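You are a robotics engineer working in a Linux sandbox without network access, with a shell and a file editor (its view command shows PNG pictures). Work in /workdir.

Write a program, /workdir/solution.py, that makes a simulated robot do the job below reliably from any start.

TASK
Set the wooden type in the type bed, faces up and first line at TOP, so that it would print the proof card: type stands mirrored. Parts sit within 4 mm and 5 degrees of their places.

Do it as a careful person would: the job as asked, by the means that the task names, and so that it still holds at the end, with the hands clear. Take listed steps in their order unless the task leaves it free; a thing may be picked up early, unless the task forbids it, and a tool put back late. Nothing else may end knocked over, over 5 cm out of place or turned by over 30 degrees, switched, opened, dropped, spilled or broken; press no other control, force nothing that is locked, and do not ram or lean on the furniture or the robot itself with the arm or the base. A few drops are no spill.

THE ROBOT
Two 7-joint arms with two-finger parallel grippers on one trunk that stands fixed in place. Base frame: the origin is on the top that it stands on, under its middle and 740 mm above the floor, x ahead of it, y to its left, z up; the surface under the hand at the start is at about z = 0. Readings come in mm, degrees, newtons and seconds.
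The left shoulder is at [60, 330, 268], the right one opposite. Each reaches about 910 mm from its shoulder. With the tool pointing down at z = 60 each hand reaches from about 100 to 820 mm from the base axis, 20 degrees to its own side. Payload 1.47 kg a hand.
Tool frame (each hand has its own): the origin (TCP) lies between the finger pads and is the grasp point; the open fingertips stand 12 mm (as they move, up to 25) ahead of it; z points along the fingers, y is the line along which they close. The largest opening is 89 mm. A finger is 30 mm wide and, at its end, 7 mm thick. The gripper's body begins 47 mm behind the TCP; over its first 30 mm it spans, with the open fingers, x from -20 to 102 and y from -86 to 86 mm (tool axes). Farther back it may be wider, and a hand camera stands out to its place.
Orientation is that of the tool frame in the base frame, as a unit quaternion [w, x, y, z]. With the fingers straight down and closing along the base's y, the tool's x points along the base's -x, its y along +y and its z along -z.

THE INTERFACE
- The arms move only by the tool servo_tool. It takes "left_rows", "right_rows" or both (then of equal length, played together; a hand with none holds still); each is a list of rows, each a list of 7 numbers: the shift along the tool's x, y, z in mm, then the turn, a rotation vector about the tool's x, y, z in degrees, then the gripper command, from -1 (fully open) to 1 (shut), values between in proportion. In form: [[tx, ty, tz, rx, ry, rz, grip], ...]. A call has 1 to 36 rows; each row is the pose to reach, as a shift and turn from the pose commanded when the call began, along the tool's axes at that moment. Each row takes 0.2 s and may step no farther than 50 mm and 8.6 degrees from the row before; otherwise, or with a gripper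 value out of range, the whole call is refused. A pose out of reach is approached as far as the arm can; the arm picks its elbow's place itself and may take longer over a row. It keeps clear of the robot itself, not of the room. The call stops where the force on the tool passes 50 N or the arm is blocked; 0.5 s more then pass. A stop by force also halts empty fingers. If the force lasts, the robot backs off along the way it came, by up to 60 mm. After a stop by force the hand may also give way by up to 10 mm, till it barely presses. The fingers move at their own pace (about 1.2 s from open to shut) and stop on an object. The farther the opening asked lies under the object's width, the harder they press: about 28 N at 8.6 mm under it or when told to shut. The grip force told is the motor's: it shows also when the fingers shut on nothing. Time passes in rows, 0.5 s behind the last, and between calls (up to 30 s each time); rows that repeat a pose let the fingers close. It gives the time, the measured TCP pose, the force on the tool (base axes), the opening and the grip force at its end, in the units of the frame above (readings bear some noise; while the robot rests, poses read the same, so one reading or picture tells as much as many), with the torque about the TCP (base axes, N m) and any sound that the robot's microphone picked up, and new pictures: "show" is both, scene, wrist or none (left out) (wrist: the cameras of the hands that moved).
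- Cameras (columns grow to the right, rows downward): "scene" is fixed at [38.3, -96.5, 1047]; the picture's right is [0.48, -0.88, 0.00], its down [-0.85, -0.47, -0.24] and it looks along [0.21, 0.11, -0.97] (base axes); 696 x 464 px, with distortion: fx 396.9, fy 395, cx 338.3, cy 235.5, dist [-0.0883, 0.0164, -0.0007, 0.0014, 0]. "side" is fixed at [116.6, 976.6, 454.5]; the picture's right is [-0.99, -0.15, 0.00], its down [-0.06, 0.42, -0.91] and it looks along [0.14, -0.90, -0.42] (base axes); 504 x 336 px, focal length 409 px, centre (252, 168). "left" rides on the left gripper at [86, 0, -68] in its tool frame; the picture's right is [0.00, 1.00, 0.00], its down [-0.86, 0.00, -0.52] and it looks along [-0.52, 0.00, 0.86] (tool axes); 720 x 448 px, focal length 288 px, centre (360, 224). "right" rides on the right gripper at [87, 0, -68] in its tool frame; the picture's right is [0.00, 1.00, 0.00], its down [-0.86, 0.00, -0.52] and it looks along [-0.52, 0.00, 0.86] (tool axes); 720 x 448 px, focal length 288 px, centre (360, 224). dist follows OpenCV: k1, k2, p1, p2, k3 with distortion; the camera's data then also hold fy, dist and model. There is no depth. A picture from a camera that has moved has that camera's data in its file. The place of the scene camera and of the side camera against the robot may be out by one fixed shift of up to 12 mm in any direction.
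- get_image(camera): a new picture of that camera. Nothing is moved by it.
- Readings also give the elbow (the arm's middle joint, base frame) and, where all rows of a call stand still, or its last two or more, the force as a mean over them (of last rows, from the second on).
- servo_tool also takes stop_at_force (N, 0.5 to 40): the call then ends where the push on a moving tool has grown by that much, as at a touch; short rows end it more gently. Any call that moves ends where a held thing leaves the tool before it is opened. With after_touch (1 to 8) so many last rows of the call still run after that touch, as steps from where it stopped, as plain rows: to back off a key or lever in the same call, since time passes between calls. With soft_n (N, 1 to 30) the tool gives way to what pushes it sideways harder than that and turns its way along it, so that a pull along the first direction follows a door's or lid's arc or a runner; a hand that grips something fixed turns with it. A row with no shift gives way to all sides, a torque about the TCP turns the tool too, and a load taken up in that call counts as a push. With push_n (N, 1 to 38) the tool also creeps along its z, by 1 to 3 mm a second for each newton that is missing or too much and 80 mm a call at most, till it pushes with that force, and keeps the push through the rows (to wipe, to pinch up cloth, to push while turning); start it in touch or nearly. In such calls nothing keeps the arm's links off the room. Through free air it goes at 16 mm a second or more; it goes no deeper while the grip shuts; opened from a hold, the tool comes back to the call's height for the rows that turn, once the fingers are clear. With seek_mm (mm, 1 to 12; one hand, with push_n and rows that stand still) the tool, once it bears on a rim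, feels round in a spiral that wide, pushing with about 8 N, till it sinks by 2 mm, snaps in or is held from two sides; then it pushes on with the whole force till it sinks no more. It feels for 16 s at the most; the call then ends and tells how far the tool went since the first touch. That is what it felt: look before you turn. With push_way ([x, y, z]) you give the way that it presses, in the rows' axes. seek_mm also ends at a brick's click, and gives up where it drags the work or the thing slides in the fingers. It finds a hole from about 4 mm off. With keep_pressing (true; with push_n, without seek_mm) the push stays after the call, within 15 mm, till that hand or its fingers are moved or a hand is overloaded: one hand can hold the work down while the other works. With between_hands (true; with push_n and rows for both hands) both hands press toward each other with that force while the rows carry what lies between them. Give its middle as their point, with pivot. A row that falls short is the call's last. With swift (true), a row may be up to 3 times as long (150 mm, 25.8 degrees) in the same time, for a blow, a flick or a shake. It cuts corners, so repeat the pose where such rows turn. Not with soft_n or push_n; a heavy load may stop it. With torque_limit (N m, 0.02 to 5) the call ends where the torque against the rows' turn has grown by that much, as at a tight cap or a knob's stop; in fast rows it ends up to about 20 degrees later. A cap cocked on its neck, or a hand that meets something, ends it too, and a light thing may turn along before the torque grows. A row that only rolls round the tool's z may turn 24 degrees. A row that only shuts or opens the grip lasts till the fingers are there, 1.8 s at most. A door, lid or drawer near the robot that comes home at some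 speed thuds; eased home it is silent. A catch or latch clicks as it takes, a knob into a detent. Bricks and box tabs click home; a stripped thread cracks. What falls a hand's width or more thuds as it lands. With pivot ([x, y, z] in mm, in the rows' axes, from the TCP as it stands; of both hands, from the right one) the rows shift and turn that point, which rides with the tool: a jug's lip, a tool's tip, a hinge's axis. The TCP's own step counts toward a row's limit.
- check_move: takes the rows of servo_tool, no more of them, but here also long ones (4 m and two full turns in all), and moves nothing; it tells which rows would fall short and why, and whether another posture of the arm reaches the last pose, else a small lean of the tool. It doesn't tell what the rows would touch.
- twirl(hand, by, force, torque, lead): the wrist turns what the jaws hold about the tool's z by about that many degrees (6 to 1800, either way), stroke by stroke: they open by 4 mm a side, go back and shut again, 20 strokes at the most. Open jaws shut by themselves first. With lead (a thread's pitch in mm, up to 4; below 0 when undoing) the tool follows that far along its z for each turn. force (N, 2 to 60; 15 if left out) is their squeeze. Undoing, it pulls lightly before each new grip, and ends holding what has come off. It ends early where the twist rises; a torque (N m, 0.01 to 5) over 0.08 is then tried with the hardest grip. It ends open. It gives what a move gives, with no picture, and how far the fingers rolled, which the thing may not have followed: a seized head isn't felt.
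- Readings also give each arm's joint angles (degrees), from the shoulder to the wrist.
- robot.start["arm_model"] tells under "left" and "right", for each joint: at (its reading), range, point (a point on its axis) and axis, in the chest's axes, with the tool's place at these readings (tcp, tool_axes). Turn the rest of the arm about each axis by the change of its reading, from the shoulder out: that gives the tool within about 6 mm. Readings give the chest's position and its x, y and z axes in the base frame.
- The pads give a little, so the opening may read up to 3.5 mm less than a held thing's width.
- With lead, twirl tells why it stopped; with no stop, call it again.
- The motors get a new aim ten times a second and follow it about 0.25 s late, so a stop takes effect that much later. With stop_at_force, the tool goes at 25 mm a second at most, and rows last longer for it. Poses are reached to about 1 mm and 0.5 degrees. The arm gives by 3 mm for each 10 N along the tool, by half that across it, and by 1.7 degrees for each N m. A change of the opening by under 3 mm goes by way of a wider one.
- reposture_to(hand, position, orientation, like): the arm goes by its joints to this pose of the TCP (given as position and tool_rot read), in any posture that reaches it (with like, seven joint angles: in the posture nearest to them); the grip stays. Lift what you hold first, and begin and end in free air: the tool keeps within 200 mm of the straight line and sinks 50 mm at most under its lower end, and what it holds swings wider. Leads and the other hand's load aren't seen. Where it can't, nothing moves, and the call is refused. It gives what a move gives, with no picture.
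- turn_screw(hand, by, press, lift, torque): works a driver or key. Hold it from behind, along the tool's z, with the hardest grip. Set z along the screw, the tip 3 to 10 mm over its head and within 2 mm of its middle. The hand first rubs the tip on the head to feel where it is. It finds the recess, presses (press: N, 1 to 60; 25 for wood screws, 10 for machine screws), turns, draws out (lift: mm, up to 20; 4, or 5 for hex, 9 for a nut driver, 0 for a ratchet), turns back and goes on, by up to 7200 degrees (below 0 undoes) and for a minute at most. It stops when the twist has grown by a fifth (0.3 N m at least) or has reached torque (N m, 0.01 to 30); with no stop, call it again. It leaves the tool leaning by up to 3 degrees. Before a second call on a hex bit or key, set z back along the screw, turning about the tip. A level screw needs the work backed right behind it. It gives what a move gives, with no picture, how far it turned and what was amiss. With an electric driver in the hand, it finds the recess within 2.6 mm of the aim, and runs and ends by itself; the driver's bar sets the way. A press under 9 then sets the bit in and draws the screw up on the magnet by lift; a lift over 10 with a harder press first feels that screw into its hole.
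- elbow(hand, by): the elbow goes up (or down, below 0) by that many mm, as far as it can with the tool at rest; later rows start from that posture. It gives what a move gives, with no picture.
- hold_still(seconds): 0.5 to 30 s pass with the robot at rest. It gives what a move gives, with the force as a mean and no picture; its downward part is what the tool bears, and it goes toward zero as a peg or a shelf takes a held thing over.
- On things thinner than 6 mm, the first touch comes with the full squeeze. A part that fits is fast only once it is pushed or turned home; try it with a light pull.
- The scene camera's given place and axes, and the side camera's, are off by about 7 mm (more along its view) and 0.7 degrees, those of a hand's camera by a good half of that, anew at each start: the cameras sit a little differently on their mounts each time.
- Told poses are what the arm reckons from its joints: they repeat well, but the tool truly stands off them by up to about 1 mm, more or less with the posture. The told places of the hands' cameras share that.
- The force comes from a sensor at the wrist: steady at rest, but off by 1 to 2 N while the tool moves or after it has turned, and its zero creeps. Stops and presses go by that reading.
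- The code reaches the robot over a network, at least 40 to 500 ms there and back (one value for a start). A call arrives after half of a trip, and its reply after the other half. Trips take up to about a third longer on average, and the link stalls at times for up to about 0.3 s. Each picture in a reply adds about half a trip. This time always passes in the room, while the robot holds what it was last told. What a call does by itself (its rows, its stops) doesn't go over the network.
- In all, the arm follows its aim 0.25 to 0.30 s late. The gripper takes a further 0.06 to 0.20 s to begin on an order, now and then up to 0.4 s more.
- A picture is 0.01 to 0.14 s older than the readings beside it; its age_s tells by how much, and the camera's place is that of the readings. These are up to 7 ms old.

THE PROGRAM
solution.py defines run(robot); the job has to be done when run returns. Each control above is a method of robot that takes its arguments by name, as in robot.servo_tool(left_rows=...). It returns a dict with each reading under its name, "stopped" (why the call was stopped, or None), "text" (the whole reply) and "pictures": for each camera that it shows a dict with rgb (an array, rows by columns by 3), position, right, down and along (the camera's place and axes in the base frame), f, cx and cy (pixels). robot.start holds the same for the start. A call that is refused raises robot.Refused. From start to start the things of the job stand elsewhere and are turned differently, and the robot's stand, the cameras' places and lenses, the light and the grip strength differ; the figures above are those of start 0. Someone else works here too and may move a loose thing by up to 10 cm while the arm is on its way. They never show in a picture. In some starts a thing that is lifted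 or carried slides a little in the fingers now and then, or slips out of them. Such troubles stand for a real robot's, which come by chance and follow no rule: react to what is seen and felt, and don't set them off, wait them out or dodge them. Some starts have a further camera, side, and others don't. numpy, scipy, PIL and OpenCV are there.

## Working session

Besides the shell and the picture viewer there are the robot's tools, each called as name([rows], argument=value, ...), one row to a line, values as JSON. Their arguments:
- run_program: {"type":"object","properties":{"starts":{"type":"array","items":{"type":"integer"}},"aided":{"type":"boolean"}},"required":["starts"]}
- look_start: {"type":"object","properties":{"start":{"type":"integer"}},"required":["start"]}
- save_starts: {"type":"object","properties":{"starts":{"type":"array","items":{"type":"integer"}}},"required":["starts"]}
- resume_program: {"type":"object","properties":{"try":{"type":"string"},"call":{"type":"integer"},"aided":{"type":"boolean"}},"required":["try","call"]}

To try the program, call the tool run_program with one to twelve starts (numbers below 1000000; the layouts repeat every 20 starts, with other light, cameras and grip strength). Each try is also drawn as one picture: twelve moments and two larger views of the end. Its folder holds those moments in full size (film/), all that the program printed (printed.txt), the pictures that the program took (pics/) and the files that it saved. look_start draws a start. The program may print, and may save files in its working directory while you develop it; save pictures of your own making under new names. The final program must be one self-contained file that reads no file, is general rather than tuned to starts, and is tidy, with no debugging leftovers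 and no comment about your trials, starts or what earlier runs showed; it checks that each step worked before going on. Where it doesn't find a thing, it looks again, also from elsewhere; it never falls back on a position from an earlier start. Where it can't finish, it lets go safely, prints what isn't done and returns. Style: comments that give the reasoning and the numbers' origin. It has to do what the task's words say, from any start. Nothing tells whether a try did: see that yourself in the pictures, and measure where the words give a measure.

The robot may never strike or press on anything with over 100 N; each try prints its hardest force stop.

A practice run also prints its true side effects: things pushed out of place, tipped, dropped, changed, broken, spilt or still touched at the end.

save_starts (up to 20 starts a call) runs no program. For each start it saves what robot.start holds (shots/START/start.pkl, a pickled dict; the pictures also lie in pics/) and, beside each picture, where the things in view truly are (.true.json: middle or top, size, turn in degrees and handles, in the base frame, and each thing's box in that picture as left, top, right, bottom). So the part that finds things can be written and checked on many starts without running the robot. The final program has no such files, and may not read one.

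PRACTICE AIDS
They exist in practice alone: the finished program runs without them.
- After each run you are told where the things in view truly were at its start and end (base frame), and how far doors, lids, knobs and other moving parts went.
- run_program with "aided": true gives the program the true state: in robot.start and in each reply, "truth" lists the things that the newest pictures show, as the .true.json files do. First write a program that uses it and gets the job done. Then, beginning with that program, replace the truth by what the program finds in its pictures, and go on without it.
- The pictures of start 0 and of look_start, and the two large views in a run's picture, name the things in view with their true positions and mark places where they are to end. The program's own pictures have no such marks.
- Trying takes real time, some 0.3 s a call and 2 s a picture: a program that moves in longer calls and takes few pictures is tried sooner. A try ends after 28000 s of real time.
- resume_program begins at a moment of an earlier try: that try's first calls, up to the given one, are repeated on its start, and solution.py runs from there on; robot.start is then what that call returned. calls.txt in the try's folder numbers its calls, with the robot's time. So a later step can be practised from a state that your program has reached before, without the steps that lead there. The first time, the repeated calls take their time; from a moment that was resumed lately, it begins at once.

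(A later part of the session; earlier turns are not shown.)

```bash
cd /workdir; cat src/1_things.py src/2_vision.py
```

```text
"""Set wooden type in the type bed so that it would print the proof card.

The card is read, the bed and the loose blocks are found, and every line is
filled in mirrored order from its two ends inward.  A block is gripped across
its body, so that the fingers stand over the bars between the lines.  A slot is
under 1 mm wider than a block, about as much as the arm's joints stick, so the
block goes in as a person would put it in: tilted, one edge against a wall,
then upright.  Blocks that can't be gripped that way where they lie (beside
the robot or the card, or fallen over) are first moved to open table.

Lengths are in mm and angles in degrees, in the base frame unless said otherwise.
"""
from functools import cache, cached_property
from itertools import product

import cv2
import numpy as np
from scipy.spatial.transform import Rotation

# ---------------------------------------------------------------- the things
# Sizes are measured on the things themselves: outlines in close pictures,
# heights by touch, a block's depth by the opening of the fingers.

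# A block's frame: origin in the middle of its wooden body, z out of the face,
# y toward the head of the letter, x along the line.
WIDTH = {'A': 35, 'C': 33, 'E': 26, 'F': 25, 'H': 32, 'I': 14, 'R': 31, 'T': 29, 'W': 47, '*': 39}
DEPTH, BODY, RELIEF = 37.0, 21.3, 2.0
# Outlines of the raised faces, mirrored as they stand on the blocks ('*' is the
# heart).  Rings run anticlockwise round the ink; '|' begins a counter.
FACES = {
    'A': '-4.5,16 -15.5,-16 -8.1,-16 -6.2,-10.4 6.2,-10.4 8.1,-16 15.5,-16 4.5,16 | 0,7 3.8,-4.2 -3.8,-4.2',
    'C': '-1.5,16 -5.9,15.2 -9.5,13.2 -12.9,9.5 -14.4,5.1 -7.1,5.1 -4.4,7.9 -1.3,9 3.1,8.1 5.2,6.3 6.7,3 7,-1.1 '
         '5.8,-5.2 3.2,-7.9 0.6,-8.8 -3.2,-8.4 -7.3,-5 -14.4,-5 -12.9,-9.4 -9.2,-13.3 -5,-15.4 0.1,-16 4.7,-15.1 '
         '8,-13.3 10.5,-11.1 13.2,-6.7 14.4,0.1 13.3,6.4 10.6,11 8,13.3 2.6,15.7',
    'E': '-11,16 -11,9.8 2.5,9.8 2.5,3.1 -9.6,3.1 -9.6,-2.8 2.5,-2.8 2.5,-9.8 -11,-9.8 -11,-16 11,-16 11,16',
    'F': '-10.5,16 -10.5,9.8 2.7,9.8 2.7,3 -7.2,3 -7.2,-3 2.7,-3 2.7,-16 10.5,-16 10.5,16',
    'H': '-14,16 -14,-16 -6.2,-16 -6.2,-3 6.2,-3 6.2,-16 14,-16 14,16 6.2,16 6.2,3.4 -6.2,3.4 -6.2,16',
    'I': '-5,16 -5,-16 5,-16 5,16',
    'R': '-10.4,13 -13,8.9 -13.3,3.5 -11.7,0.2 -9.6,-1.7 -6,-3.5 -13.5,-16 -4.5,-16 2.6,-4 5,-4 5,-16 13.4,-16 '
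         '13.4,16 -2.2,16 -7.3,14.9 | -4.4,7.8 -1.8,9.5 5,9.5 5,1.6 -2.8,1.9 -4.9,4.6',
    'T': '-12.5,16 -12.5,9.8 -4,9.8 -4,-16 4,-16 4,9.8 12.5,9.8 12.5,16',
    'W': '-21.5,16 -13.8,-16 -4.8,-16 0,3.5 4.8,-16 13.8,-16 21.5,16 13.7,16 9.3,-6 4.1,16 -4.1,16 -9.4,-6 -13.8,16',
    '*': '11.7,14.9 8.4,15.3 5.9,14.9 2.7,13.1 0,10 -2.7,13.1 -5.9,14.9 -8.4,15.3 -11.7,14.9 -14.6,13 -17,9.9 '
         '-17.5,6.2 -16.7,3.1 -14.7,0 -4.5,-9.9 0,-15.6 4.5,-9.9 14.7,0 16.7,3.1 17.5,6.2 17,9.9 14.6,13',
}

# The bed's frame: origin on the table under the middle line, y toward TOP,
# x to the right as TOP is read.
BED_HALF_WIDTH, BED_FOOT, BED_HEAD = 102.0, -100.0, 110.0
FLOOR_Z, RIM_Z = 6.0, 14.0
LINE_Y = (60.0, 0.0, -60.0)
SLOT_WIDTH = 37.8
SLOT_SPARE = 2.4            # a slot is this much longer than its line of type
TABLE_HALF = (600.0, 400.0)     # the bed is screwed to the middle of the table

# The card's frame: origin in the middle of its lower edge, x as it is read,
# y level and to its back.  It shows the lines enlarged.
CARD_HALF_WIDTH, CARD_DEPTH, CARD_HEIGHT, CARD_SLOPE = 150.0, 163.0, 213.0, 62.0
PROOF_SCALE = 1.27
PROOF_LINES = (192.0, 115.5, 38.5)      # middles of the lines, up the slope

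X, Y, Z = np.eye(3)


def turn(axis, degrees):
    """Rotation matrices about the x, y or z axis (0, 1, 2), one for each angle."""
    a = np.radians(degrees)
    i, j = (axis + 1) % 3, (axis + 2) % 3
    m = np.zeros(np.shape(a) + (3, 3))
    m[..., axis, axis] = 1
    m[..., i, i] = m[..., j, j] = np.cos(a)
    m[..., j, i] = np.sin(a)
    m[..., i, j] = -np.sin(a)
    return m


def from_rotvec(degrees):
    return Rotation.from_rotvec(degrees, degrees=True).as_matrix()


def to_rotvec(matrix):
    return Rotation.from_matrix(matrix).as_rotvec(degrees=True)


def wrap(degrees):
    return (degrees + 180) % 360 - 180


def heading(v):
    return np.degrees(np.arctan2(v[1], v[0]))


def norm(v):
    return np.linalg.norm(v, axis=-1)


def unit(v):
    return v / np.maximum(norm(v), 1e-9)[..., None]


def turn_onto(a, b):
    """The rotation vector that takes one unit vector to another."""
    return unit(np.cross(a, b)) * np.degrees(np.arccos(np.clip(a @ b, -1, 1)))


class Pose:
    """A rigid frame: its axes are the columns of R, its origin is p."""

    def __init__(self, R=np.eye(3), p=(0, 0, 0)):
        self.R, self.p = np.array(R, float), np.array(p, float)

    @classmethod
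    def flat(cls, x, y, z=0.0, yaw=0.0):
        return cls(turn(2, yaw), (x, y, z))

    @classmethod
    def step(cls, six):
        """From a shift and a rotation vector."""
        return cls(from_rotvec(six[3:6]), six[:3])

    def __matmul__(self, other):
        return Pose(self.R @ other.R, self.R @ other.p + self.p)

    def __call__(self, points):
        return np.asarray(points) @ self.R.T + self.p

    def shifted(self, by):
        return Pose(self.R, self.p + by)

    def gap(self, other):
        """Distance and angle to another pose."""
        return norm(self.p - other.p), norm(to_rotvec(self.R.T @ other.R))

    @property
    def inv(self):
        return Pose(self.R.T, -self.R.T @ self.p)

    @property
    def yaw(self):
        return heading(self.R[:, 0])


def box_distance(pose, half, points):
    """Signed distance of points from a box."""
    d = abs(pose.inv(points)) - half
    return norm(np.maximum(d, 0)) + np.minimum(d.max(-1), 0)


def box_hides(pose, half, eye, points):
    """Whether a box stands between the eye and each point."""
    start = pose.inv(eye)
    way = pose.inv(points) - start + 1e-9
    a, b = (-half - start) / way, (half - start) / way
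    enter, leave = np.minimum(a, b).max(-1), np.maximum(a, b).min(-1)
    return (enter < leave) & (enter < 1) & (leave > 0)


def half_size(sort):
    return np.array([WIDTH[sort], DEPTH, BODY]) / 2


@cache
def rings(sort):
    return [np.array([pair.split(',') for pair in ring.split()], float) for ring in FACES[sort].split('|')]


def slot_length(line):
    return sum(WIDTH[sort] for sort in line) + SLOT_SPARE


class Block:
    """One piece of type as last seen; grain is the size of a pixel on it."""

    def __init__(self, sort, pose, grain=0.0, score=1.0):
        self.sort, self.pose, self.grain, self.score = sort, pose, grain, score

    @property
    def half(self):
        return half_size(self.sort)

    @property
    def box(self):
        """Pose and half size of the box round body and raised face."""
        return self.pose @ Pose(p=Z * RELIEF / 2), self.half + Z * RELIEF / 2

    @property
    def face_up(self):
        return self.pose.R[2, 2] > 0.999

    def overlaps(self, other):
        """Whether two sightings are of one place; a coarse one is out by up to four pixels."""
        return norm((self.pose.p - other.pose.p) * (1, 1, 0.7)) < 9 + 5 * max(self.grain, other.grain)

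    def supersedes(self, old):
        """A fair sighting replaces an older one of that place; to overrule its sort, it has to be a better one."""
        if self.sort != old.sort and self.grain > 0.8 * old.grain and self.score < old.score:
            return False
        return self.grain < max(1.3 * old.grain, 1.0)

    def settled(self, ground=None):
        """The block laid flat, if it is so within 6 degrees or is known to lie on a ground of this height."""
        middle, half = self.box
        axis = abs(middle.R[2]).argmax()
        upright = turn_onto(middle.R[:, axis] * np.sign(middle.R[2, axis]), Z)
        if ground is None and norm(upright) > 6:
            return self
        if ground is None:
            foot = middle.p[2] - half[axis]
            ground = next((z for z in (0, FLOOR_Z, RIM_Z) if foot < z + 3), foot)
        middle = Pose(from_rotvec(upright) @ middle.R, (*middle.p[:2], ground + half[axis]))
        return Block(self.sort, middle @ Pose(p=-Z * RELIEF / 2), self.grain, self.score)



# ------------------------------------------------------------------- seeing

# Mixes of red, green and blue that are zero on anything grey.  INK is also
# about zero on wood, and PINE on ink.  BROWN falls from the bed's frame to its
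# steel floor, whether that shines or lies in shadow.
INK, PINE, WARM, BROWN, LIGHT = (1, -2, 1), (0, 1, -1), (1, 0, -1), (0.6, 0, -1), (1, 1, 1)


def sample(image, uv, outside=0.0):
    """Values of an image at fractional pixel places."""
    flat = np.nan_to_num(uv, nan=-9).clip(-9, 9999).astype(np.float32).reshape(-1, uv.shape[-2], 2)
    return cv2.remap(image, flat, None, cv2.INTER_LINEAR, borderValue=outside).reshape(uv.shape[:-1])


def grid(half_x, half_y, cell):
    """Points of a frame's plane z = 0 laid out as a picture, x right and y up."""
    nx, ny = round(half_x / cell), round(half_y / cell)
    x, y = np.meshgrid(np.arange(-nx, nx + 1.0), np.arange(ny, -ny - 1.0, -1))
    return np.stack([x, y, 0 * x], -1) * cell


def ring_round(mask, inner, outer):
    """The pixels that lie between these distances from a patch."""
    near, far = (cv2.dilate(mask.astype(np.uint8), np.ones((2 * r + 1, 2 * r + 1))) for r in (inner, outer))
    return far > near


class View:
    """A picture with its camera.  mount is a correction in the camera's axes; fingers are boxes before it."""

    def __init__(self, picture, mount=Pose(), fingers=()):
        self.fingers = list(fingers)
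        axes = np.array([picture['right'], picture['down'], picture['along']], float).T
        self.told = Pose(Rotation.from_matrix(axes).as_matrix(), picture['position'])
        self.pose = self.told @ mount
        self.focal = np.array([picture['f'], picture.get('fy', picture['f'])])
        self.centre = np.array([picture['cx'], picture['cy']]) - 0.5
        self.dist = np.array(picture.get('dist', np.zeros(5)), float)
        self.raw = np.asarray(picture['rgb'])
        self.size = np.array(self.raw.shape[1::-1])
        self._mixes = {}

    @cached_property
    def rgb(self):
        """The picture without its colour cast: table, steel and robot are grey."""
        rgb = self.raw.astype(np.float32)
        few = cv2.blur(rgb, (5, 5))[::4, ::4].reshape(-1, 3)
        few = few[(few.min(1) > 40) & (few.max(1) < 245)]
        gain = np.ones(3, np.float32)
        for spread in (1.3, 1.12):
            grey = few[(few * gain).max(1) < spread * (few * gain).min(1)]
            if len(grey) > 100:
                gain = np.median(grey.mean(1, keepdims=True) / grey, axis=0)
        return cv2.GaussianBlur(rgb * gain, (0, 0), 0.7)

    def mix(self, weights):
        if weights not in self._mixes:
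            self._mixes[weights] = self.rgb @ np.float32(weights)
        return self._mixes[weights]

    def share(self, weights):
        """A mix relative to the brightness, damped where it is nearly black."""
        return self.mix(weights) / (self.mix(LIGHT) + 30)

    @cached_property
    def stuff(self):
        """How much each pixel looks like the blocks' pale wood, and like ink, in any light.

        The hue is about -0.2 on pale wood, 0.2 on the bed and 0.85 on ink; grey has no warmth.
        """
        hue = self.mix(INK) / (self.mix(WARM).clip(0) + 15)
        warmth = ((self.share(WARM) - 0.035) / 0.04).clip(0, 1)
        return warmth * ((0.09 - hue) / 0.1).clip(0, 1), warmth * ((hue - 0.25) / 0.3).clip(0, 1)

    def pixels(self, local):
        """Where points given in the camera's axes show."""
        xy = local[..., :2] / np.maximum(local[..., 2:], 1e-3)
        if self.dist.any():
            k1, k2, p1, p2, k3 = self.dist
            x, y = xy[..., 0], xy[..., 1]
            r2 = np.minimum(x * x + y * y, 4)
            k = 1 + r2 * (k1 + r2 * (k2 + r2 * k3))
            xy = np.stack([x * k + 2 * p1 * x * y + p2 * (r2 + 2 * x * x),
                           y * k + 2 * p2 * x * y + p1 * (r2 + 2 * y * y)], -1)
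        return xy * self.focal + self.centre

    def project(self, points):
        return self.pixels(self.pose.inv(points))

    def inside(self, uv, margin=3):
        return ((uv >= margin) & (uv <= self.size - 1 - margin)).all(-1)

    def rays(self, uv):
        xy = (np.asarray(uv, float).reshape(-1, 1, 2) - self.centre) / self.focal
        xy = cv2.undistortPoints(xy, np.eye(3), self.dist)[:, 0]
        return np.c_[xy, np.ones(len(xy))] @ self.pose.R.T

    def on_level(self, uv, z):
        """The points at height z that these pixels show."""
        rays = self.rays(uv)
        return self.pose.p + rays * ((z - self.pose.p[2]) / np.minimum(rays[:, 2:], -1e-3))

    def grain(self, point):
        """The longer side of a pixel on a level face at this point."""
        way = point - self.pose.p
        return (way @ self.pose.R[:, 2]) / self.focal[0] * norm(way) / max(-way[2], 1)

    @cached_property
    def ink_spots(self):
        """Pixels of each red patch.  Ink has a share of 0.2 to 0.5, the bed's wood under 0.05.

        Glare lowers the share but leaves the hue.
        """
        share = self.share(INK)
        red = (share > 0.13) | ((share > 0.05) & (self.mix(INK) > np.maximum(0.6 * self.mix(WARM), 20)))
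        count, labels, stats, _ = cv2.connectedComponentsWithStats(red.astype(np.uint8))
        spots = []
        for k in range(1, count):
            left, top, width, height, area = stats[k]
            if 12 < area < 15000:
                rows, columns = np.nonzero(labels[top:top + height, left:left + width] == k)
                spots.append(np.c_[columns + left, rows + top])
        return spots


# Faces are compared on a patch that holds the widest one in any turn.
PATCH_HALF, PATCH_CELL, PATCH_TURNS = 30.0, 1.25, np.arange(0, 360, 5)
PATCH = grid(PATCH_HALF, PATCH_HALF, PATCH_CELL)


def draw(polygons, shape, fine=4):
    """How much of each pixel the polygons cover; a polygon inside another is a hole."""
    canvas = np.zeros((shape[0] * fine, shape[1] * fine), np.uint8)
    cv2.fillPoly(canvas, [np.round(((p + 0.5) * fine - 0.5) * 16).astype(np.int32) for p in polygons], 255, shift=4)
    return cv2.resize(canvas, shape[::-1], interpolation=cv2.INTER_AREA).astype(np.float32) / 255


def draw_face(sort, pose):
    cells = [(pose(np.c_[r, 0 * r[:, 0]])[:, :2] * (1, -1) + PATCH_HALF) / PATCH_CELL for r in rings(sort)]
    return draw(cells, PATCH.shape[:2])


@cache
def ink_middle(sort):
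    cover = draw_face(sort, Pose())
    return (PATCH * cover[..., None]).sum((0, 1)) / cover.sum()


@cache
def face_patterns(blur):
    """Every face in every turn about the middle of its ink, ready to be correlated."""
    patterns = []
    for sort, yaw in product(WIDTH, PATCH_TURNS):
        cover = draw_face(sort, Pose.flat(0, 0, yaw=yaw) @ Pose(p=-ink_middle(sort)))
        cover = cv2.GaussianBlur(cover, (0, 0), blur / PATCH_CELL).ravel()
< truncated lines 370-474 >
...hin spread, so that outlines meet edges.

    parts lists (view, shape, boxes that hide it) and poses(x) gives each shape's
    pose in its camera's axes.  Bright things bloom by up to a pixel, which would
    make them seem nearer, so each part's bloom is fitted as well.
    """
    count = len(spread)
    spread = np.r_[spread, np.full(len(parts), 0.7)]
    x = np.zeros(len(spread))

    def misses(x, found):
        return np.concatenate([((part[0].pixels(pose(points)) - uv) * across).sum(1) + bloom
                               for part, pose, (points, uv, across), bloom in zip(parts, poses(x), found, x[count:])])

    for reach in reaches:
        found = [find_edges(view, shape, pose, hidden, reach) for (view, shape, hidden), pose in zip(parts, poses(x))]
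        miss = misses(x, found)
        slope = np.array([(misses(x + d, found) - miss) / 0.01 for d in 0.01 * np.eye(len(x))]).T
        step = 0 * x
        for scale in (reach, reach / 2, reach / 4, reach / 4):      # Cauchy weights shed false edges
            weighted = slope.T / (1 + ((miss + slope @ step) / scale) ** 2)
            step = -np.linalg.solve(weighted @ slope + np.diag(spread ** -2), weighted @ miss + x / spread ** 2)
        x += step
    return x[:count]


def face_score(view, sort, pose):
    """Correlation of the picture's ink with this face at this pose, over the block's top."""
    top = BODY / 2 + RELIEF / 2
    w, d, _ = half_size(sort)
    corners = view.project(pose(np.c_[rectangle(-w, w, -d, d), np.full(4, top)]))
    if not view.inside(corners, 0).all():
        return 0.0
    low, high = np.floor(corners.min(0)).astype(int), np.ceil(corners.max(0)).astype(int) + 1
    seen = view.stuff[1][low[1]:high[1], low[0]:high[0]]
    covers = [draw([view.project(pose(np.c_[r, np.full(len(r), top + h)])) - low for r in rings(sort)], seen.shape)
              for h in (-RELIEF / 2, RELIEF / 2)]
    cover = cv2.GaussianBlur(np.maximum(*covers), (0, 0), 0.8)
    area = draw([corners - low], seen.shape) > 0.5
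    if area.sum() < 20:
        return 0.0
    return float(unit(seen[area] - seen[area].mean()) @ unit(cover[area] - cover[area].mean()))


def fit_block(view, sort, pose, spread=(4, 4, 1e-3, 1e-3, 1e-3, 8), reaches=(3, 2, 1.5), hidden=()):
    """Refine a block's pose; spread says how free it is along and about its own axes."""
    local = view.pose.inv @ pose
    parts = [(view, face_relief(sort), ()), (view, Body(sort), hidden)]
    x = fit_edges(parts, lambda x: [local @ Pose.step(x)] * 2, spread, reaches)
    pose = pose @ Pose.step(x)
    return Block(sort, pose, view.grain(pose.p), face_score(view, sort, pose))


def find_blocks(view, card, bed):
    """The blocks that stand face up in a picture, on the table or in a slot."""
    blocks = []
    for spot in view.ink_spots:
        if not view.inside(spot, 2).all():
            continue
        ground = FLOOR_Z if over_bed(bed, view.on_level(spot.mean(0), FLOOR_Z + BODY)[0]) else 0.0
        points = view.on_level(spot, ground + BODY + RELIEF * 0.75)
        place = Pose(p=points.mean(0))
        grain = view.grain(place.p)
        if not 12 < norm(points - place.p).max() < 34 or grain > 4 or not over_table(bed, place.p):
            continue
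        if card_distance(card, np.linspace(view.pose.p, place.p, 200)).min() < 0:
            continue
        scores, middle = match_spot(view, spot, place, int(np.clip(round(1.1 * grain), 1, 3)))
        tried = []
        while len(tried) < 3 and scores.max() > max([0.75] + [t[0] - 0.04 for t in tried]):
            i, j = np.unravel_index(scores.argmax(), scores.shape)
            sort, yaw = list(WIDTH)[i], PATCH_TURNS[j]
            pose = Pose.flat(*(place.p + middle)[:2], ground + BODY / 2, yaw) @ Pose(p=-ink_middle(sort))
            # Edges are only worth fitting where a stroke (8 mm) is several pixels wide.
            block = fit_block(view, sort, pose) if grain < 1.8 else Block(sort, pose, grain, scores[i, j])
            tried.append((scores[i, j], block))
            scores[i, abs(wrap(PATCH_TURNS - yaw)) < 40] = 0
        best = max((block for _, block in tried), key=lambda b: b.score, default=None)
        # A half-hidden face can pass for another where it is only a dozen pixels high.
        if best and best.score > (0.88 if grain < 1.8 else 0.965):
            # The stem of a half-hidden H or T would pass for an I, so no less than their width has to show.
            face = best.pose((grid(0.6, 0.6, 0.6) + Z) * np.maximum(best.half, (20, 0, 0)))
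            if not any(box_hides(*box, view.pose.p, face).any() for box in view.fingers):
                blocks.append(best)
    return blocks


@cache
def inked(sort):
    return draw_face(sort, Pose()) > 0.5


def cast(sort, R, p, eye, rays):
    """For a stack of poses of a block: how far each ray goes to it (or inf), and whether it meets ink."""
    half = (half_size(sort) + Z * RELIEF / 4).astype(np.float32)[:, None]
    start = (np.einsum('nij,ni->nj', R, eye - p) - Z * RELIEF / 4).astype(np.float32)[..., None]
    way = np.swapaxes(R, 1, 2).astype(np.float32) @ rays.T.astype(np.float32) + np.float32(1e-7)
    middle, spread = -start / way, half / abs(way)
    enter = (middle - spread).max(1)
    hit = enter < (middle + spread).min(1)
    x, y, z = np.moveaxis(start + way * np.where(hit, enter, 0)[:, None], 1, 0)
    row, column = (((PATCH_HALF + v.clip(-PATCH_HALF, PATCH_HALF)) / PATCH_CELL + 0.5).astype(int) for v in (-y, x))
    # From behind, the face still shows its red walls.
    ink = np.where(start[:, 2] > half[2], (z > half[2] - 0.01) & inked(sort)[row, column], z > half[2] - RELIEF / 2)
    return np.where(hit, enter, np.inf), hit & ink


class Evidence:
    """What a picture shows round a point that the table, the bed and the known blocks don't account for."""

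    def __init__(self, view, point, radius, bed, lines, blocks):
        self.eye = view.pose.p
        way = point - self.eye
        side = unit(np.cross(view.pose.R[:, 1], way))
        fan = way + grid(radius, radius, radius / 24) @ np.array([side, np.cross(side, unit(way)), way])
        self.rays = unit(fan.reshape(-1, 3))
        uv = view.project(self.eye + self.rays)
        seen = np.array([sample(stuff, uv) for stuff in view.stuff])
        fall = np.maximum(-self.rays[:, 2], 1e-3)
        at_rim = bed.inv(self.eye + self.rays * ((self.eye[2] - RIM_Z) / fall)[:, None])
        self.depth = (self.eye[2] - bed_height(lines, at_rim)) / fall
        known = 0 * seen
        for block in blocks:
            (depth,), (ink,) = cast(block.sort, block.pose.R[None], block.pose.p[None], self.eye, self.rays)
            known = np.where(depth < self.depth, [~ink, ink], known)
            self.depth = np.minimum(depth, self.depth)
        clear = view.inside(uv)
        for box in view.fingers:
            clear &= ~box_hides(*box, self.eye, self.eye + self.rays * norm(way))
        # By how much wood, or ink, would match the pixel better than what is known.
        self.gain = np.array([((seen - known) ** 2 - (seen - stuff[:, None]) ** 2).sum(0) for stuff in np.eye(2)]) * clear

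    def weigh(self, sort, R, p):
        """For a stack of poses of a block: the gain over the rays that it takes up, and their number."""
        depth, ink = cast(sort, R, p, self.eye, self.rays)
        shown = depth < self.depth + 1
        return np.array([(np.where(ink, self.gain[1], self.gain[0]) * shown).sum(1), shown.sum(1)])


def fit_fallen(evidence, sort, point, spread):
    """The gain from a block that lies any way up near a point, and that block, scored by its gain per ray.

    Random poses are tried and the best ones refined by ever smaller random steps.
    """
    random = np.random.default_rng(0)
    quarter_turns = Rotation.create_group('O').as_matrix()

    def rate(R, p):
        return np.concatenate([sum(e.weigh(sort, R[k:k + 50], p[k:k + 50])[0] for e in evidence)
                               for k in range(0, len(R), 50)])

    def refine(R, p, count, sizes):
        scores = rate(R, p)
        best = scores.argsort()[::-1][:count]
        R, p, scores = R[best], p[best], scores[best]
        for size in sizes:
            R2, p2 = from_rotvec(random.normal(0, 2.5 * size, p.shape)) @ R, p + random.normal(0, size, p.shape)
            scores2 = rate(R2, p2)
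            better = scores2 > scores
            R[better], p[better], scores[better] = R2[better], p2[better], scores2[better]
        best = scores.argsort()[::-1]
        return R[best], p[best]

    R, p = Rotation.random(1000, random).as_matrix(), random.normal(point, spread, (1000, 3))
    R, p = refine(R, p, 50, np.geomspace(5, 1, 80))
    # A box looks much the same after quarter turns, so those are tried as well.
    R, p = refine((R[:3, None] @ quarter_turns).reshape(-1, 3, 3), p[:3].repeat(24, 0), 24, np.geomspace(2, 0.7, 40))
    R, p = refine(R, p, 5, np.geomspace(1, 0.2, 80))
    gain, rays = sum(e.weigh(sort, R[:1], p[:1])[:, 0] for e in evidence)
    return gain, Block(sort, Pose(R[0], p[0]), 0.7, gain / max(rays, 300))


def bed_height(lines, points):
    """The height of the bed, or of the table, under points given in the bed's frame."""
    x, y = abs(points[..., 0]), points[..., 1]
    height = RIM_Z * ((x < BED_HALF_WIDTH) & (y > BED_FOOT) & (y < BED_HEAD))
    for line, middle in zip(lines, LINE_Y):
        height[(x < slot_length(line) / 2) & (abs(y - middle) < SLOT_WIDTH / 2)] = FLOOR_Z
    return height


def bed_box(bed):
    return (bed @ Pose(p=(0, (BED_HEAD + BED_FOOT) / 2, 0)),
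            np.array([BED_HALF_WIDTH, (BED_HEAD - BED_FOOT) / 2, RIM_Z]))


def over_bed(bed, point, margin=0.0):
    return box_distance(*bed_box(bed), point * (1, 1, 0)) < margin


def over_table(bed, point, margin=0.0):
    return (abs(bed.inv(point)[:2]) - TABLE_HALF).max() < margin


def find_bed(view, lines, around, reach, turns):
    """The bed's pose within reach of a guess, to about 2 mm, or None.

    It is the brown frame with three grey slots; the white word marks its TOP.
    """
    cell, half = 2.5, 160.0
    uv = view.project(around(grid(reach + half, reach + half, cell) + Z * RIM_Z))
    brown = sample(view.share(WARM).clip(0, 0.12), uv, 0.04)
    outline = [rectangle(-BED_HALF_WIDTH, BED_HALF_WIDTH, BED_FOOT, BED_HEAD)] + slot_rings(lines)
    side = 2 * round(half / cell) + 1
    found = []
    for yaw in turns:
        pattern = draw([(r @ turn(2, yaw)[:2, :2].T * (1, -1) + half) / cell for r in outline], (side, side))
        _, score, _, (column, row) = cv2.minMaxLoc(cv2.matchTemplate(brown, pattern, cv2.TM_CCOEFF_NORMED))
        pose = around @ Pose.flat(column * cell - reach, reach - row * cell, yaw=yaw)
        head, foot = (sample(view.rgb[..., 2], view.project(pose(grid(24, 5, 2) + (0, y, RIM_Z)))).mean()
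                      for y in (BED_HEAD - 15, BED_FOOT + 11))
        if head > 1.15 * foot:
            found.append((score, pose))
    score, pose = max(found, key=lambda f: f[0], default=(0, None))
    return pose if score > 0.55 else None


def bed_relief(lines):
    return Relief(slot_rings(lines), FLOOR_Z, RIM_Z, 4.0, 7.0, BROWN)


class BedOutline(Relief):
    """The outer edges of the bed's top, where its walls and the plate under them are out of sight."""

    def __init__(self):
        super().__init__([rectangle(-BED_HALF_WIDTH, BED_HALF_WIDTH, BED_FOOT, BED_HEAD)], RIM_Z, RIM_Z, 4, 5, BROWN)

    def edges(self, eye):
        away = ((eye - self.points) * self.outward).sum(1) < -10
        return self.points[away], self.tangents[away], self.outward[away]


def card_distance(card, points):
    """Distance from the wedge that the card and its stand fill (too small beside its corners)."""
    x, y, z = np.moveaxis(card.inv(points), -1, 0)
    slope = np.radians(CARD_SLOPE)
    profile = np.maximum.reduce([z * np.cos(slope) - y * np.sin(slope), y - CARD_DEPTH, z - CARD_HEIGHT, -y])
    side = abs(x) - CARD_HALF_WIDTH
    return np.hypot(profile.clip(0), side.clip(0)) + np.minimum(np.maximum(profile, side), 0)


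def card_face(card):
    return card @ Pose(turn(0, CARD_SLOPE))


def on_plane(plane, eye, rays):
    """Where rays meet a frame's plane z = 0, in that frame."""
    eye, rays = plane.inv(eye), rays @ plane.R
    return eye - rays * (eye[2] / np.minimum(rays[:, 2:], -1e-3))


def printed_spots(view):
    """Red patches on pale paper, as against those on wood."""
    warm, light = view.share(WARM), view.mix(LIGHT)
    spots = []
    for spot in view.ink_spots:
        mask = np.zeros(light.shape, np.uint8)
        mask[spot[:, 1], spot[:, 0]] = 1
        ring = ring_round(mask, 1, 3)
        if np.median(warm[ring]) < 0.1 and np.median(light[ring]) > 1.5 * np.median(light[mask > 0]):
            spots.append(spot)
    return spots


def read_card(view):
    """The card's pose and its three lines, or None unless all of them can be read."""
    spots = printed_spots(view)
    if len(spots) < 3:
        return None
    pixels = np.vstack(spots)
    rays = view.rays(pixels[::len(pixels) // 700 + 1])

    def on_lines(yaw, distance):
        """How well the ink keeps to the three lines if the card stands so."""
        card = Pose.flat(0, 0, yaw=yaw) @ Pose(p=Y * distance)
        up = on_plane(card_face(card), view.pose.p, rays)[:, 1:2]
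        return np.clip((16 * PROOF_SCALE + 2 - abs(up - PROOF_LINES).min(1)) / 5, -1, 1).sum(), yaw, distance, card

    # The card faces the robot from somewhere within its reach.
    _, yaw, distance, _ = max(on_lines(a, d) for a, d in product(range(-150, -29, 4), range(200, 800, 6)))
    *_, card = max(on_lines(yaw + a, distance + d) for a, d in product(np.arange(-4, 4.1, 0.5), range(-20, 21)))
    face = card_face(card)
    letters = [[], [], []]
    for spot in view.ink_spots:
        points = on_plane(face, view.pose.p, view.rays(spot))
        middle = (points.min(0) + points.max(0)) / 2
        line = abs(middle[1] - PROOF_LINES).argmin()
        if abs(middle[1] - PROOF_LINES[line]) < 10 and 30 < np.ptp(points[:, 1]) < 50:
            # Print is the mirror image of type, so the patch is taken from right to left.
            scores, _ = match_spot(view, spot, lambda p: face(middle + p * (-PROOF_SCALE, PROOF_SCALE, 0)), 1)
            if scores[:, 0].max() > 0.8:
                letters[line].append((middle[0], list(WIDTH)[scores[:, 0].argmax()]))
    # The lines are centred and closely set, so every letter implies the same
    # middle of the card, unless one is hidden or misread.
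    middles = []
    for line in letters:
        line.sort()
        widths = np.array([WIDTH[sort] for _, sort in line]) * PROOF_SCALE
        middles += list([x for x, _ in line] - (widths.cumsum() - widths / 2 - widths.sum() / 2))
    if not all(letters) or np.ptp(middles) > 9:
        return None
    return card @ Pose(p=X * np.mean(middles)), tuple(''.join(sort for _, sort in line) for line in letters)
```

```bash
cd /workdir; sed -n 150,262p src/2_vision.py
```

```text
def face_patterns(blur):
    """Every face in every turn about the middle of its ink, ready to be correlated."""
    patterns = []
    for sort, yaw in product(WIDTH, PATCH_TURNS):
        cover = draw_face(sort, Pose.flat(0, 0, yaw=yaw) @ Pose(p=-ink_middle(sort)))
        cover = cv2.GaussianBlur(cover, (0, 0), blur / PATCH_CELL).ravel()
        patterns.append(unit(cover - cover.mean()))
    return np.array(patterns).reshape(len(WIDTH), len(PATCH_TURNS), -1)


def match_spot(view, spot, place, blur):
    """Correlate one red patch with all faces; place maps a face's plane into the room.

    Gives the scores by sort and turn, and the middle of the ink in that plane.
    """
    alone = np.zeros(view.raw.shape[:2], np.float32)
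    alone[spot[:, 1], spot[:, 0]] = 1
    alone = cv2.dilate(alone, np.ones((5, 5))) * view.mix(INK).clip(0)
    patch = sample(alone, view.project(place(PATCH)))
    middle = (PATCH * patch[..., None]).sum((0, 1)) / (patch.sum() + 1e-6)
    patch = sample(alone, view.project(place(PATCH + middle)))
    patch = cv2.GaussianBlur(patch, (0, 0), 0.6).ravel()
    return face_patterns(blur) @ unit(patch - patch.mean()), middle


class Relief:
    """Points round a flat shape with upright walls, which lies left of its rings.

    Its colour ends at the foot of a wall that faces the eye, else at the top.
    """

    def __init__(self, outline, foot, top, spacing, corner, mix):
        points, tangents = [], []
        for ring in outline:
            for a, b in zip(ring, np.roll(ring, -1, 0)):
                free = max(norm(b - a) - 2 * corner, 0)
                count = int(free / spacing) + 1
                for along in (np.arange(count) + 0.5) / count * free - free / 2:
                    points.append([*((a + b) / 2 + unit(b - a) * along), top])
                    tangents.append([*unit(b - a), 0])
        self.points, self.tangents = np.array(points), np.array(tangents)
        self.outward = np.cross(self.tangents, Z)
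        self.drop, self.mix = top - foot, mix

    def edges(self, eye):
        facing = ((eye - self.points) * self.outward).sum(1) > 0
        return self.points - np.outer(facing, Z * self.drop), self.tangents, self.outward


class Body:
    """Points on the outline that a block's wooden body shows to the eye."""
    mix = PINE

    def __init__(self, sort):
        self.half = half_size(sort)

    def edges(self, eye):
        found = []
        for i, j, si, sj in product(range(3), range(3), (1, -1), (1, -1)):
            # Side i is seen and side j isn't.  The raised face hides the far edge of the top.
            if i != j and si * eye[i] > self.half[i] and sj * eye[j] <= self.half[j]:
                if i == 2 and si > 0 and sj * eye[j] < -0.4 * eye[2]:
                    continue
                a, b, along = np.eye(3)[[i, j, 3 - i - j]]
                found += [((si * a + sj * b + t * along) * self.half, along, si * a + sj * b)
                          for t in np.linspace(-0.8, 0.8, 10)]
        return np.array(found).reshape(-1, 3, 3).transpose(1, 0, 2)


@cache
def face_relief(sort):
    return Relief(rings(sort), BODY / 2, BODY / 2 + RELIEF, 2.0, 1.5, INK)


def rectangle(x0, x1, y0, y1):
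    return np.array([(x0, y0), (x1, y0), (x1, y1), (x0, y1)])


def slot_rings(lines):
    return [rectangle(-slot_length(line) / 2, slot_length(line) / 2, y - SLOT_WIDTH / 2, y + SLOT_WIDTH / 2)[::-1]
            for line, y in zip(lines, LINE_Y)]


def find_edges(view, shape, pose, hidden, reach):
    """Search across a shape's outline for where its colour falls fastest.

    pose is the shape's in the camera's axes and reach is in pixels.  Gives the
    shape's points, where they were found and the way searched.
    """
    points, tangents, outward = shape.edges(pose.inv.p)
    uv = view.pixels(pose(points))
    keep = view.inside(uv, reach + 2)
    for box in hidden:
        keep &= ~box_hides(*box, view.pose.p, (view.pose @ pose)(points))
    points, tangents, outward, uv = points[keep], tangents[keep], outward[keep], uv[keep]
    if not len(points):
        return points, uv, uv
    across = unit(view.pixels(pose(points + 0.1 * tangents)) - uv)[:, ::-1] * (1, -1)
    across *= np.sign(((view.pixels(pose(points + 0.1 * outward)) - uv) * across).sum(1, keepdims=True))
    steps = np.arange(-reach - 1.5, reach + 1.6, 0.5)
    profile = sample(view.mix(shape.mix), uv[:, None] + steps[:, None] * across[:, None])
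    fall = profile[:, :-4] - profile[:, 4:]
    k = fall[:, 1:-1].argmax(1) + 1
    before, peak, after = (fall[np.arange(len(k)), k + d] for d in (-1, 0, 1))
    offset = steps[k + 2] + 0.25 * (after - before) / np.maximum(2 * peak - before - after, 1e-6)
    good = (peak > 4) & (peak >= before) & (peak >= after)      # grain alone stays under 4 levels
    return points[good], (uv + offset[:, None] * across)[good], across[good]


def fit_edges(parts, poses, spread, reaches):
    """Fit numbers x, expected at 0 within spread, so that outlines meet edges.

    parts lists (view, shape, boxes that hide it) and poses(x) gives each shape's
```

```bash
cd /workdir; cat src/3_arm.py
```

```text
# ---------------------------------------------------------------- the robot

# robot.start['arm_model'] with all joints turned to zero: each joint's offset
# from the one before.  They turn about z and y by turns.  The left arm is the
# right one mirrored, so its z joints read with the other sign.
SHOULDER = np.array([60.0, -330.0, 268.0])
JOINT_OFFSETS = np.array([(0, 0, 0), (0, 0, 0), (0, 0, 0), (52.5, 0, 293), (-77.5, 0, 342.5), (0, 0, 0), (-76, 0, 97)])
TOOL_LENGTH = 150.0
# The joints' ranges less a reserve: near an end the arm swings its elbow out by itself.
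JOINT_RANGES = np.array([(-163, 163), (-108, 110), (-163, 163), (35, 177), (-163, 163), (8, 168), (-163, 163)])
FULL_OPENING = 89.0
FINGER_HALF_WIDTH = 15.0
HAND_CAMERA = np.array([86.0, 0.0, -68.0])


def within_range(joints):
    return ((joints > JOINT_RANGES[:, 0]) & (joints < JOINT_RANGES[:, 1])).all()


def beads(*capsules):
    """Balls (x, y, z, radius) strung along capsules given as (from, to, radius)."""
    return np.array([(*p, r) for a, b, r in capsules
                     for p in np.linspace(a, b, int(np.ceil(norm(np.subtract(b, a)) / r)) + 1)], float)


# The right arm's links in their joints' frames, and the camera mast between
# the arms, from their silhouettes in the fixed cameras.  The bulge round the
# column's foot is the space that check_move keeps the hand out of.
LINKS = {
    0: beads(((0, 0, -150), (0, 0, 0), 53), ((0, 0, -268), (0, 0, -268), 62), ((-60, 0, -232), (-85, 0, -232), 26),
             ((-25, 0, -207), (16, 0, -207), 63)),
    2: beads(((0, 72, 0), (0, 72, 125), 49), ((0, 0, 120), (0, 0, 230), 48)),
    4: beads(((0, 20, 0), (0, -75, 0), 47), ((-77, -70, 85), (-77, -70, 85), 46), ((-77, 0, 85), (-77, 0, 185), 45)),
    5: beads(((0, -40, -115), (0, -72, -80), 32), ((0, -72, -50), (0, -68, 0), 30)),
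    6: beads(((0, -55, 0), (0, 22, 0), 39), ((-38, 10, 0), (-38, 10, 0), 40), ((-76, 0, 0), (-76, 0, 90), 39)),
}
MAST = beads(((0, 0, 10), (0, 0, 70), 45), ((-85, 0, 102), (48, 0, 102), 24), ((-15, 0, 110), (-150, 0, 740), 26))


def tip_ahead(opening):
    """How far the fingertips stand ahead of the TCP, by touching the table at these openings."""
    return np.interp(opening, (0, 18, 36, 49, 67, 89), (24.3, 25.0, 24.5, 23.1, 19.4, 12.3))


@cache
def hand_balls(opening):
    """Balls that fill the hand, in the tool's frame."""
    tip = tip_ahead(opening)
    parts = [((0, -25, -72), (0, 25, -72), 24), ((0, -20, -100), (0, 20, -100), 32), ((0, -8, -130), (0, 8, -130), 38),
             ((55, 0, -103), (55, 0, -103), 12), ((86, 0, -82), (86, 0, -82), 22)]
    for side in (1, -1):
        for thickness, back in ((7, 3.5), (7, 10), (12, 21), (13, 32)):
            x, y = FINGER_HALF_WIDTH - thickness / 2, side * (opening + thickness) / 2
            parts.append(((-x, y, tip - back), (x, y, tip - back), thickness / 2))
        parts.append(((0, side * (opening / 2 + 10), tip - 48), (0, side * (opening / 2 + 25), -60), 16))
    return beads(*parts)


def carry(balls, R, p):
    """Balls moved by one frame or by a stack of frames."""
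    centres = balls[:, :3] @ np.swapaxes(R, -1, -2) + p[..., None, :]
    return np.concatenate([centres, np.broadcast_to(balls[:, 3:], centres.shape[:-1] + (1,))], -1)


def ball_gap(a, b):
    a, b = a[..., :, None, :], b[..., None, :, :]
    return (norm(a[..., :3] - b[..., :3]) - a[..., 3] - b[..., 3]).min()


def pointing_down(yaw, pitch=0.0):
    """The tool's axes with its camera toward yaw; a pitch above 0 lowers the camera's side."""
    return turn(2, yaw) @ turn(0, 180) @ turn(1, -pitch)


def between(a, b, mm, degrees=8.0):
    """Poses on the straight way from a (left out) to b, in steps of at most this size."""
    distance, angle = a.gap(b)
    count = int(max(distance / mm, angle / degrees)) + 1
    rotvec = to_rotvec(a.R.T @ b.R)
    return [Pose(a.R @ from_rotvec(rotvec * t), a.p + (b.p - a.p) * t) for t in np.arange(1, count + 1) / count]


class Arm:
    """One arm: its geometry, and its moves in terms of poses in the base frame."""

    def __init__(self, robot, name, readings):
        self.robot, self.name, self.readings = robot, name, readings
        self.side = 1 if name == 'left' else -1
        self.shoulder = SHOULDER * (1, -self.side, 1)
        self.signs = np.array([-self.side, 1] * 3 + [-self.side])
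        self.links = {k: balls * (1, -self.side, 1, 1) for k, balls in LINKS.items()}
        self.aim = self.tool            # rows count from the commanded pose, which isn't told
        self.opening = FULL_OPENING
        self.mount = None               # how the camera really sits, once that is measured
        self.rest = self.from_polar(300, 78 * self.side, 290)       # out of the scene camera's way
        self.parked = self.balls()      # where it stands while the other arm works
        self.held = None                # the block in the fingers, with its pose in the tool's frame

    @property
    def tool(self):
        w, *xyz = self.readings[self.name + '_tool_rot']
        return Pose(Rotation.from_quat([*xyz, w]).as_matrix(), self.readings[self.name + '_position'])

    @property
    def width(self):
        return self.readings[self.name + '_width']

    @property
    def joints(self):
        return self.readings[self.name + '_joint angles'] * self.signs

    def distance(self, points):
        """How far points lie from the arm's column."""
        return norm((points - self.shoulder)[..., :2])

    def link_balls(self, joints):
        R, p = np.eye(3), self.shoulder
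        balls = {0: carry(self.links[0], R, p)}
        for k, offset in enumerate(JOINT_OFFSETS, 1):
            p = p + R @ offset
            R = R @ turn(2 if k % 2 else 1, joints[..., k - 1])
            if k in self.links:
                balls[k] = carry(self.links[k], R, p)
        return balls

    def balls(self):
        """The whole arm as it stands."""
        tool = self.tool
        return np.vstack([*self.link_balls(self.joints).values(), carry(hand_balls(round(self.width)), tool.R, tool.p)])

    def postures(self, tools):
        """For each tool pose the joint angles with the elbow on top; NaN where it is out of reach.

        The last joint's angle fixes the wrist, and all else follows in closed
        form; the angle that leaves the elbow's axis level is taken.
        """
        q7 = np.arange(-180, 180, 3.0)
        R6 = np.array([t.R for t in tools])[:, None] @ turn(2, 180 - q7)
        wrist = np.array([t.p for t in tools])[:, None] - self.shoulder - R6 @ (JOINT_OFFSETS[6] + Z * TOOL_LENGTH)
        upper, fore = JOINT_OFFSETS[3:5]
        straight = np.arctan2(upper[0], upper[2]) - np.arctan2(fore[0], fore[2])
        with np.errstate(invalid='ignore'):
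            q4 = straight + np.arccos((norm(wrist) ** 2 - upper @ upper - fore @ fore) / (2 * norm(upper) * norm(fore)))
            in_forearm = upper @ turn(1, np.degrees(q4)) + fore
            in_hand = np.einsum('...ij,...i->...j', R6, wrist)
            q5 = np.arcsin(-in_hand[..., 1] / in_forearm[..., 0])
        q6 = (np.arctan2(in_forearm[..., 0] * np.cos(q5), in_forearm[..., 2])
              - np.arctan2(in_hand[..., 0], in_hand[..., 2]))
        R3 = R6 @ turn(1, -np.degrees(q6)) @ turn(2, -np.degrees(q5)) @ turn(1, -np.degrees(q4))
        # With the elbow's axis level, joint 3 is at zero and joints 1 and 2 can be read off the upper arm.
        q1 = np.arctan2(-R3[..., 0, 1], R3[..., 1, 1])
        q2 = np.arctan2(-R3[..., 2, 0], R3[..., 2, 2])
        joints = wrap(np.degrees(np.stack([q1, q2, 0 * q1, q4, q5, q6, 0 * q1 + np.radians(q7)], -1)))
        elbow_under = (np.cross(wrist, R3[..., 1])[..., 2] < 0) | np.isnan(q5)
        swing = np.where(elbow_under, 9, abs(R3[..., 2, 1]) + 0.02 * abs(q5))
        best = joints[np.arange(len(tools)), swing.argmin(1)]
        return np.where(swing.min(1, keepdims=True) < 0.15, best, np.nan)

    def to_polar(self, tool):
        """A pose as seen from the arm's column: reach, bearing, height, twist and lean (two numbers).

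        Moving evenly in these numbers goes round the column and never turns the wrist past its end.
        """
        way = tool.p - self.shoulder
        bearing = heading(way)
        R = turn(2, -bearing) @ tool.R
        lean = turn_onto(-Z, R[:, 2])
        twist = heading(from_rotvec(-lean) @ R[:, 0])
        q7 = self.joints[6] if tool is self.aim else np.nan_to_num(self.postures([tool])[0, 6])
        return np.array([norm(way[:2]), bearing, tool.p[2], wrap(twist + q7) - q7, *lean[:2]])

    def from_polar(self, reach, bearing, height, twist=0.0, lean_x=0.0, lean_y=0.0):
        R = turn(2, bearing)
        return Pose(R @ from_rotvec([lean_x, lean_y, 0]) @ pointing_down(twist),
                    self.shoulder * (1, 1, 0) + R @ (reach, 0, height))

    def polar_path(self, corners):
        """Poses through polar corners, well under a row's 50 mm and 8.6 degrees apart."""
        path = []
        for a, b in zip(corners, corners[1:]):
            d = b - a
            mm = norm(np.array([d[0], np.radians(d[1]) * max(a[0], b[0]), d[2]]))
            lean = np.radians(max(norm(a[4:]), norm(b[4:])))
            degrees = np.hypot(abs(d[1] + d[3]) + abs(d[1]) * lean, norm(d[4:]) * (1 + lean))
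            if mm > 0.5 or degrees > 0.5:
                count = int(max(mm / 36, degrees / 7.8)) + 1
                path += [self.from_polar(*(a + d * k / count)) for k in range(1, count + 1)]
                path.append(path[-1])       # the arm lags by a row and would cut the corner
        return path or [self.from_polar(*corners[-1])]

    def _rows(self, path):
        rows = [np.zeros(7)]
        for step in (self.aim.inv @ tool for tool in path):
            # Past half a turn the rotation vector has to go on growing, not jump to the other way round.
            short = to_rotvec(step.R)
            rotvec = min(short, short - 360 * unit(short), key=lambda v: norm(v - rows[-1][3:6]))
            rows.append(np.r_[step.p, rotvec, np.clip(1 - 2 * self.opening / FULL_OPENING, -1, 1)])
        return np.array(rows[1:])

    def _note(self, reply, aim):
        self.readings.update(reply)
        distance, angle = self.tool.gap(aim)
        arrived = not reply['stopped'] and distance < 6 and angle < 3
        self.aim = aim if arrived else self.tool
        return arrived

    def follow(self, path, **limits):
        """Run through tool poses; False if the arm was stopped or fell short."""
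        while path:
            rows = self._rows(path[:36])
            # Far from the call's first pose a small turn changes the rotation vector by much.
            count = 1 + np.argmax(np.r_[norm(np.diff(rows[:, 3:6], axis=0)) > 8.5, True])
            reply = self.robot.servo_tool(**{self.name + '_rows': rows[:count].tolist()}, **limits)
            if not self._note(reply, path[count - 1]):
                return False
            path = path[count:]
        return True

    def can_follow(self, path):
        """Whether the robot itself finds the path in reach and clear of its own body."""
        every = int(np.ceil(len(path) / 36))
        reply = self.robot.check_move(**{self.name + '_rows': self._rows(path)[::-every][::-1].tolist()})
        return 'fall short' not in reply['text']

    def go(self, tool, mm=25.0, degrees=8.0, **limits):
        return self.follow(between(self.aim, tool, mm, degrees) + [tool], **limits)

    def rise_to(self, height, mm=12.0):
        self.go(self.aim.shifted(Z * max(height - self.aim.p[2], 0)), mm)
        self.correct_aim()

    def correct_aim(self):
        """After a stop the commanded pose is only known to 2 mm.  In free air the tool shows it, but for sticking joints."""
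        miss = self.aim.inv @ self.tool
        six = np.r_[miss.p, to_rotvec(miss.R)]
        self.aim = self.aim @ Pose.step(six - six.clip(-0.3, 0.3))

    def set_opening(self, opening):
        """Move the fingers; they take 0.2 s for 15 mm, and up to 0.6 s to begin."""
        self.opening = opening
        self.follow([self.aim] * 4)

    def raise_elbow(self):
        """Bring the elbow back on top, as all plans assume; it sinks to one side as the arm swings round."""
        if abs(self.postures([self.aim])[0] - self.joints)[4:].max() > 14:
            self._note(self.robot.elbow(hand=self.name, by=100), self.aim)

    def straighten(self):
        """Undo what the posture has drifted; only for use well above the table."""
        wanted = self.postures([self.aim])[0]
        if abs(wanted - self.joints).max() > 15:
            *xyz, w = Rotation.from_matrix(self.aim.R).as_quat().tolist()
            try:
                self._note(self.robot.reposture_to(hand=self.name, position=self.aim.p.tolist(), orientation=[w, *xyz],
                                                   like=(wanted * self.signs).tolist()), self.aim)
            except self.robot.Refused:
                pass        # the present posture still serves, and every path is checked beforehand

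    def picture(self):
        tool, width = self.tool, self.width
        fingers = [(tool @ Pose(p=(0, side * (width / 2 + y), tip_ahead(width) - z)), np.array(half))
                   for side in (1, -1) for y, z, half in ((6, 20, (16, 6, 21)), (16, 62, (20, 16, 38)))]
        if self.held:
            fingers.append((tool @ self.held.pose, self.held.half + 3))
        return View(self.robot.get_image(camera=self.name)['pictures'][self.name], self.mount or Pose(), fingers)
```

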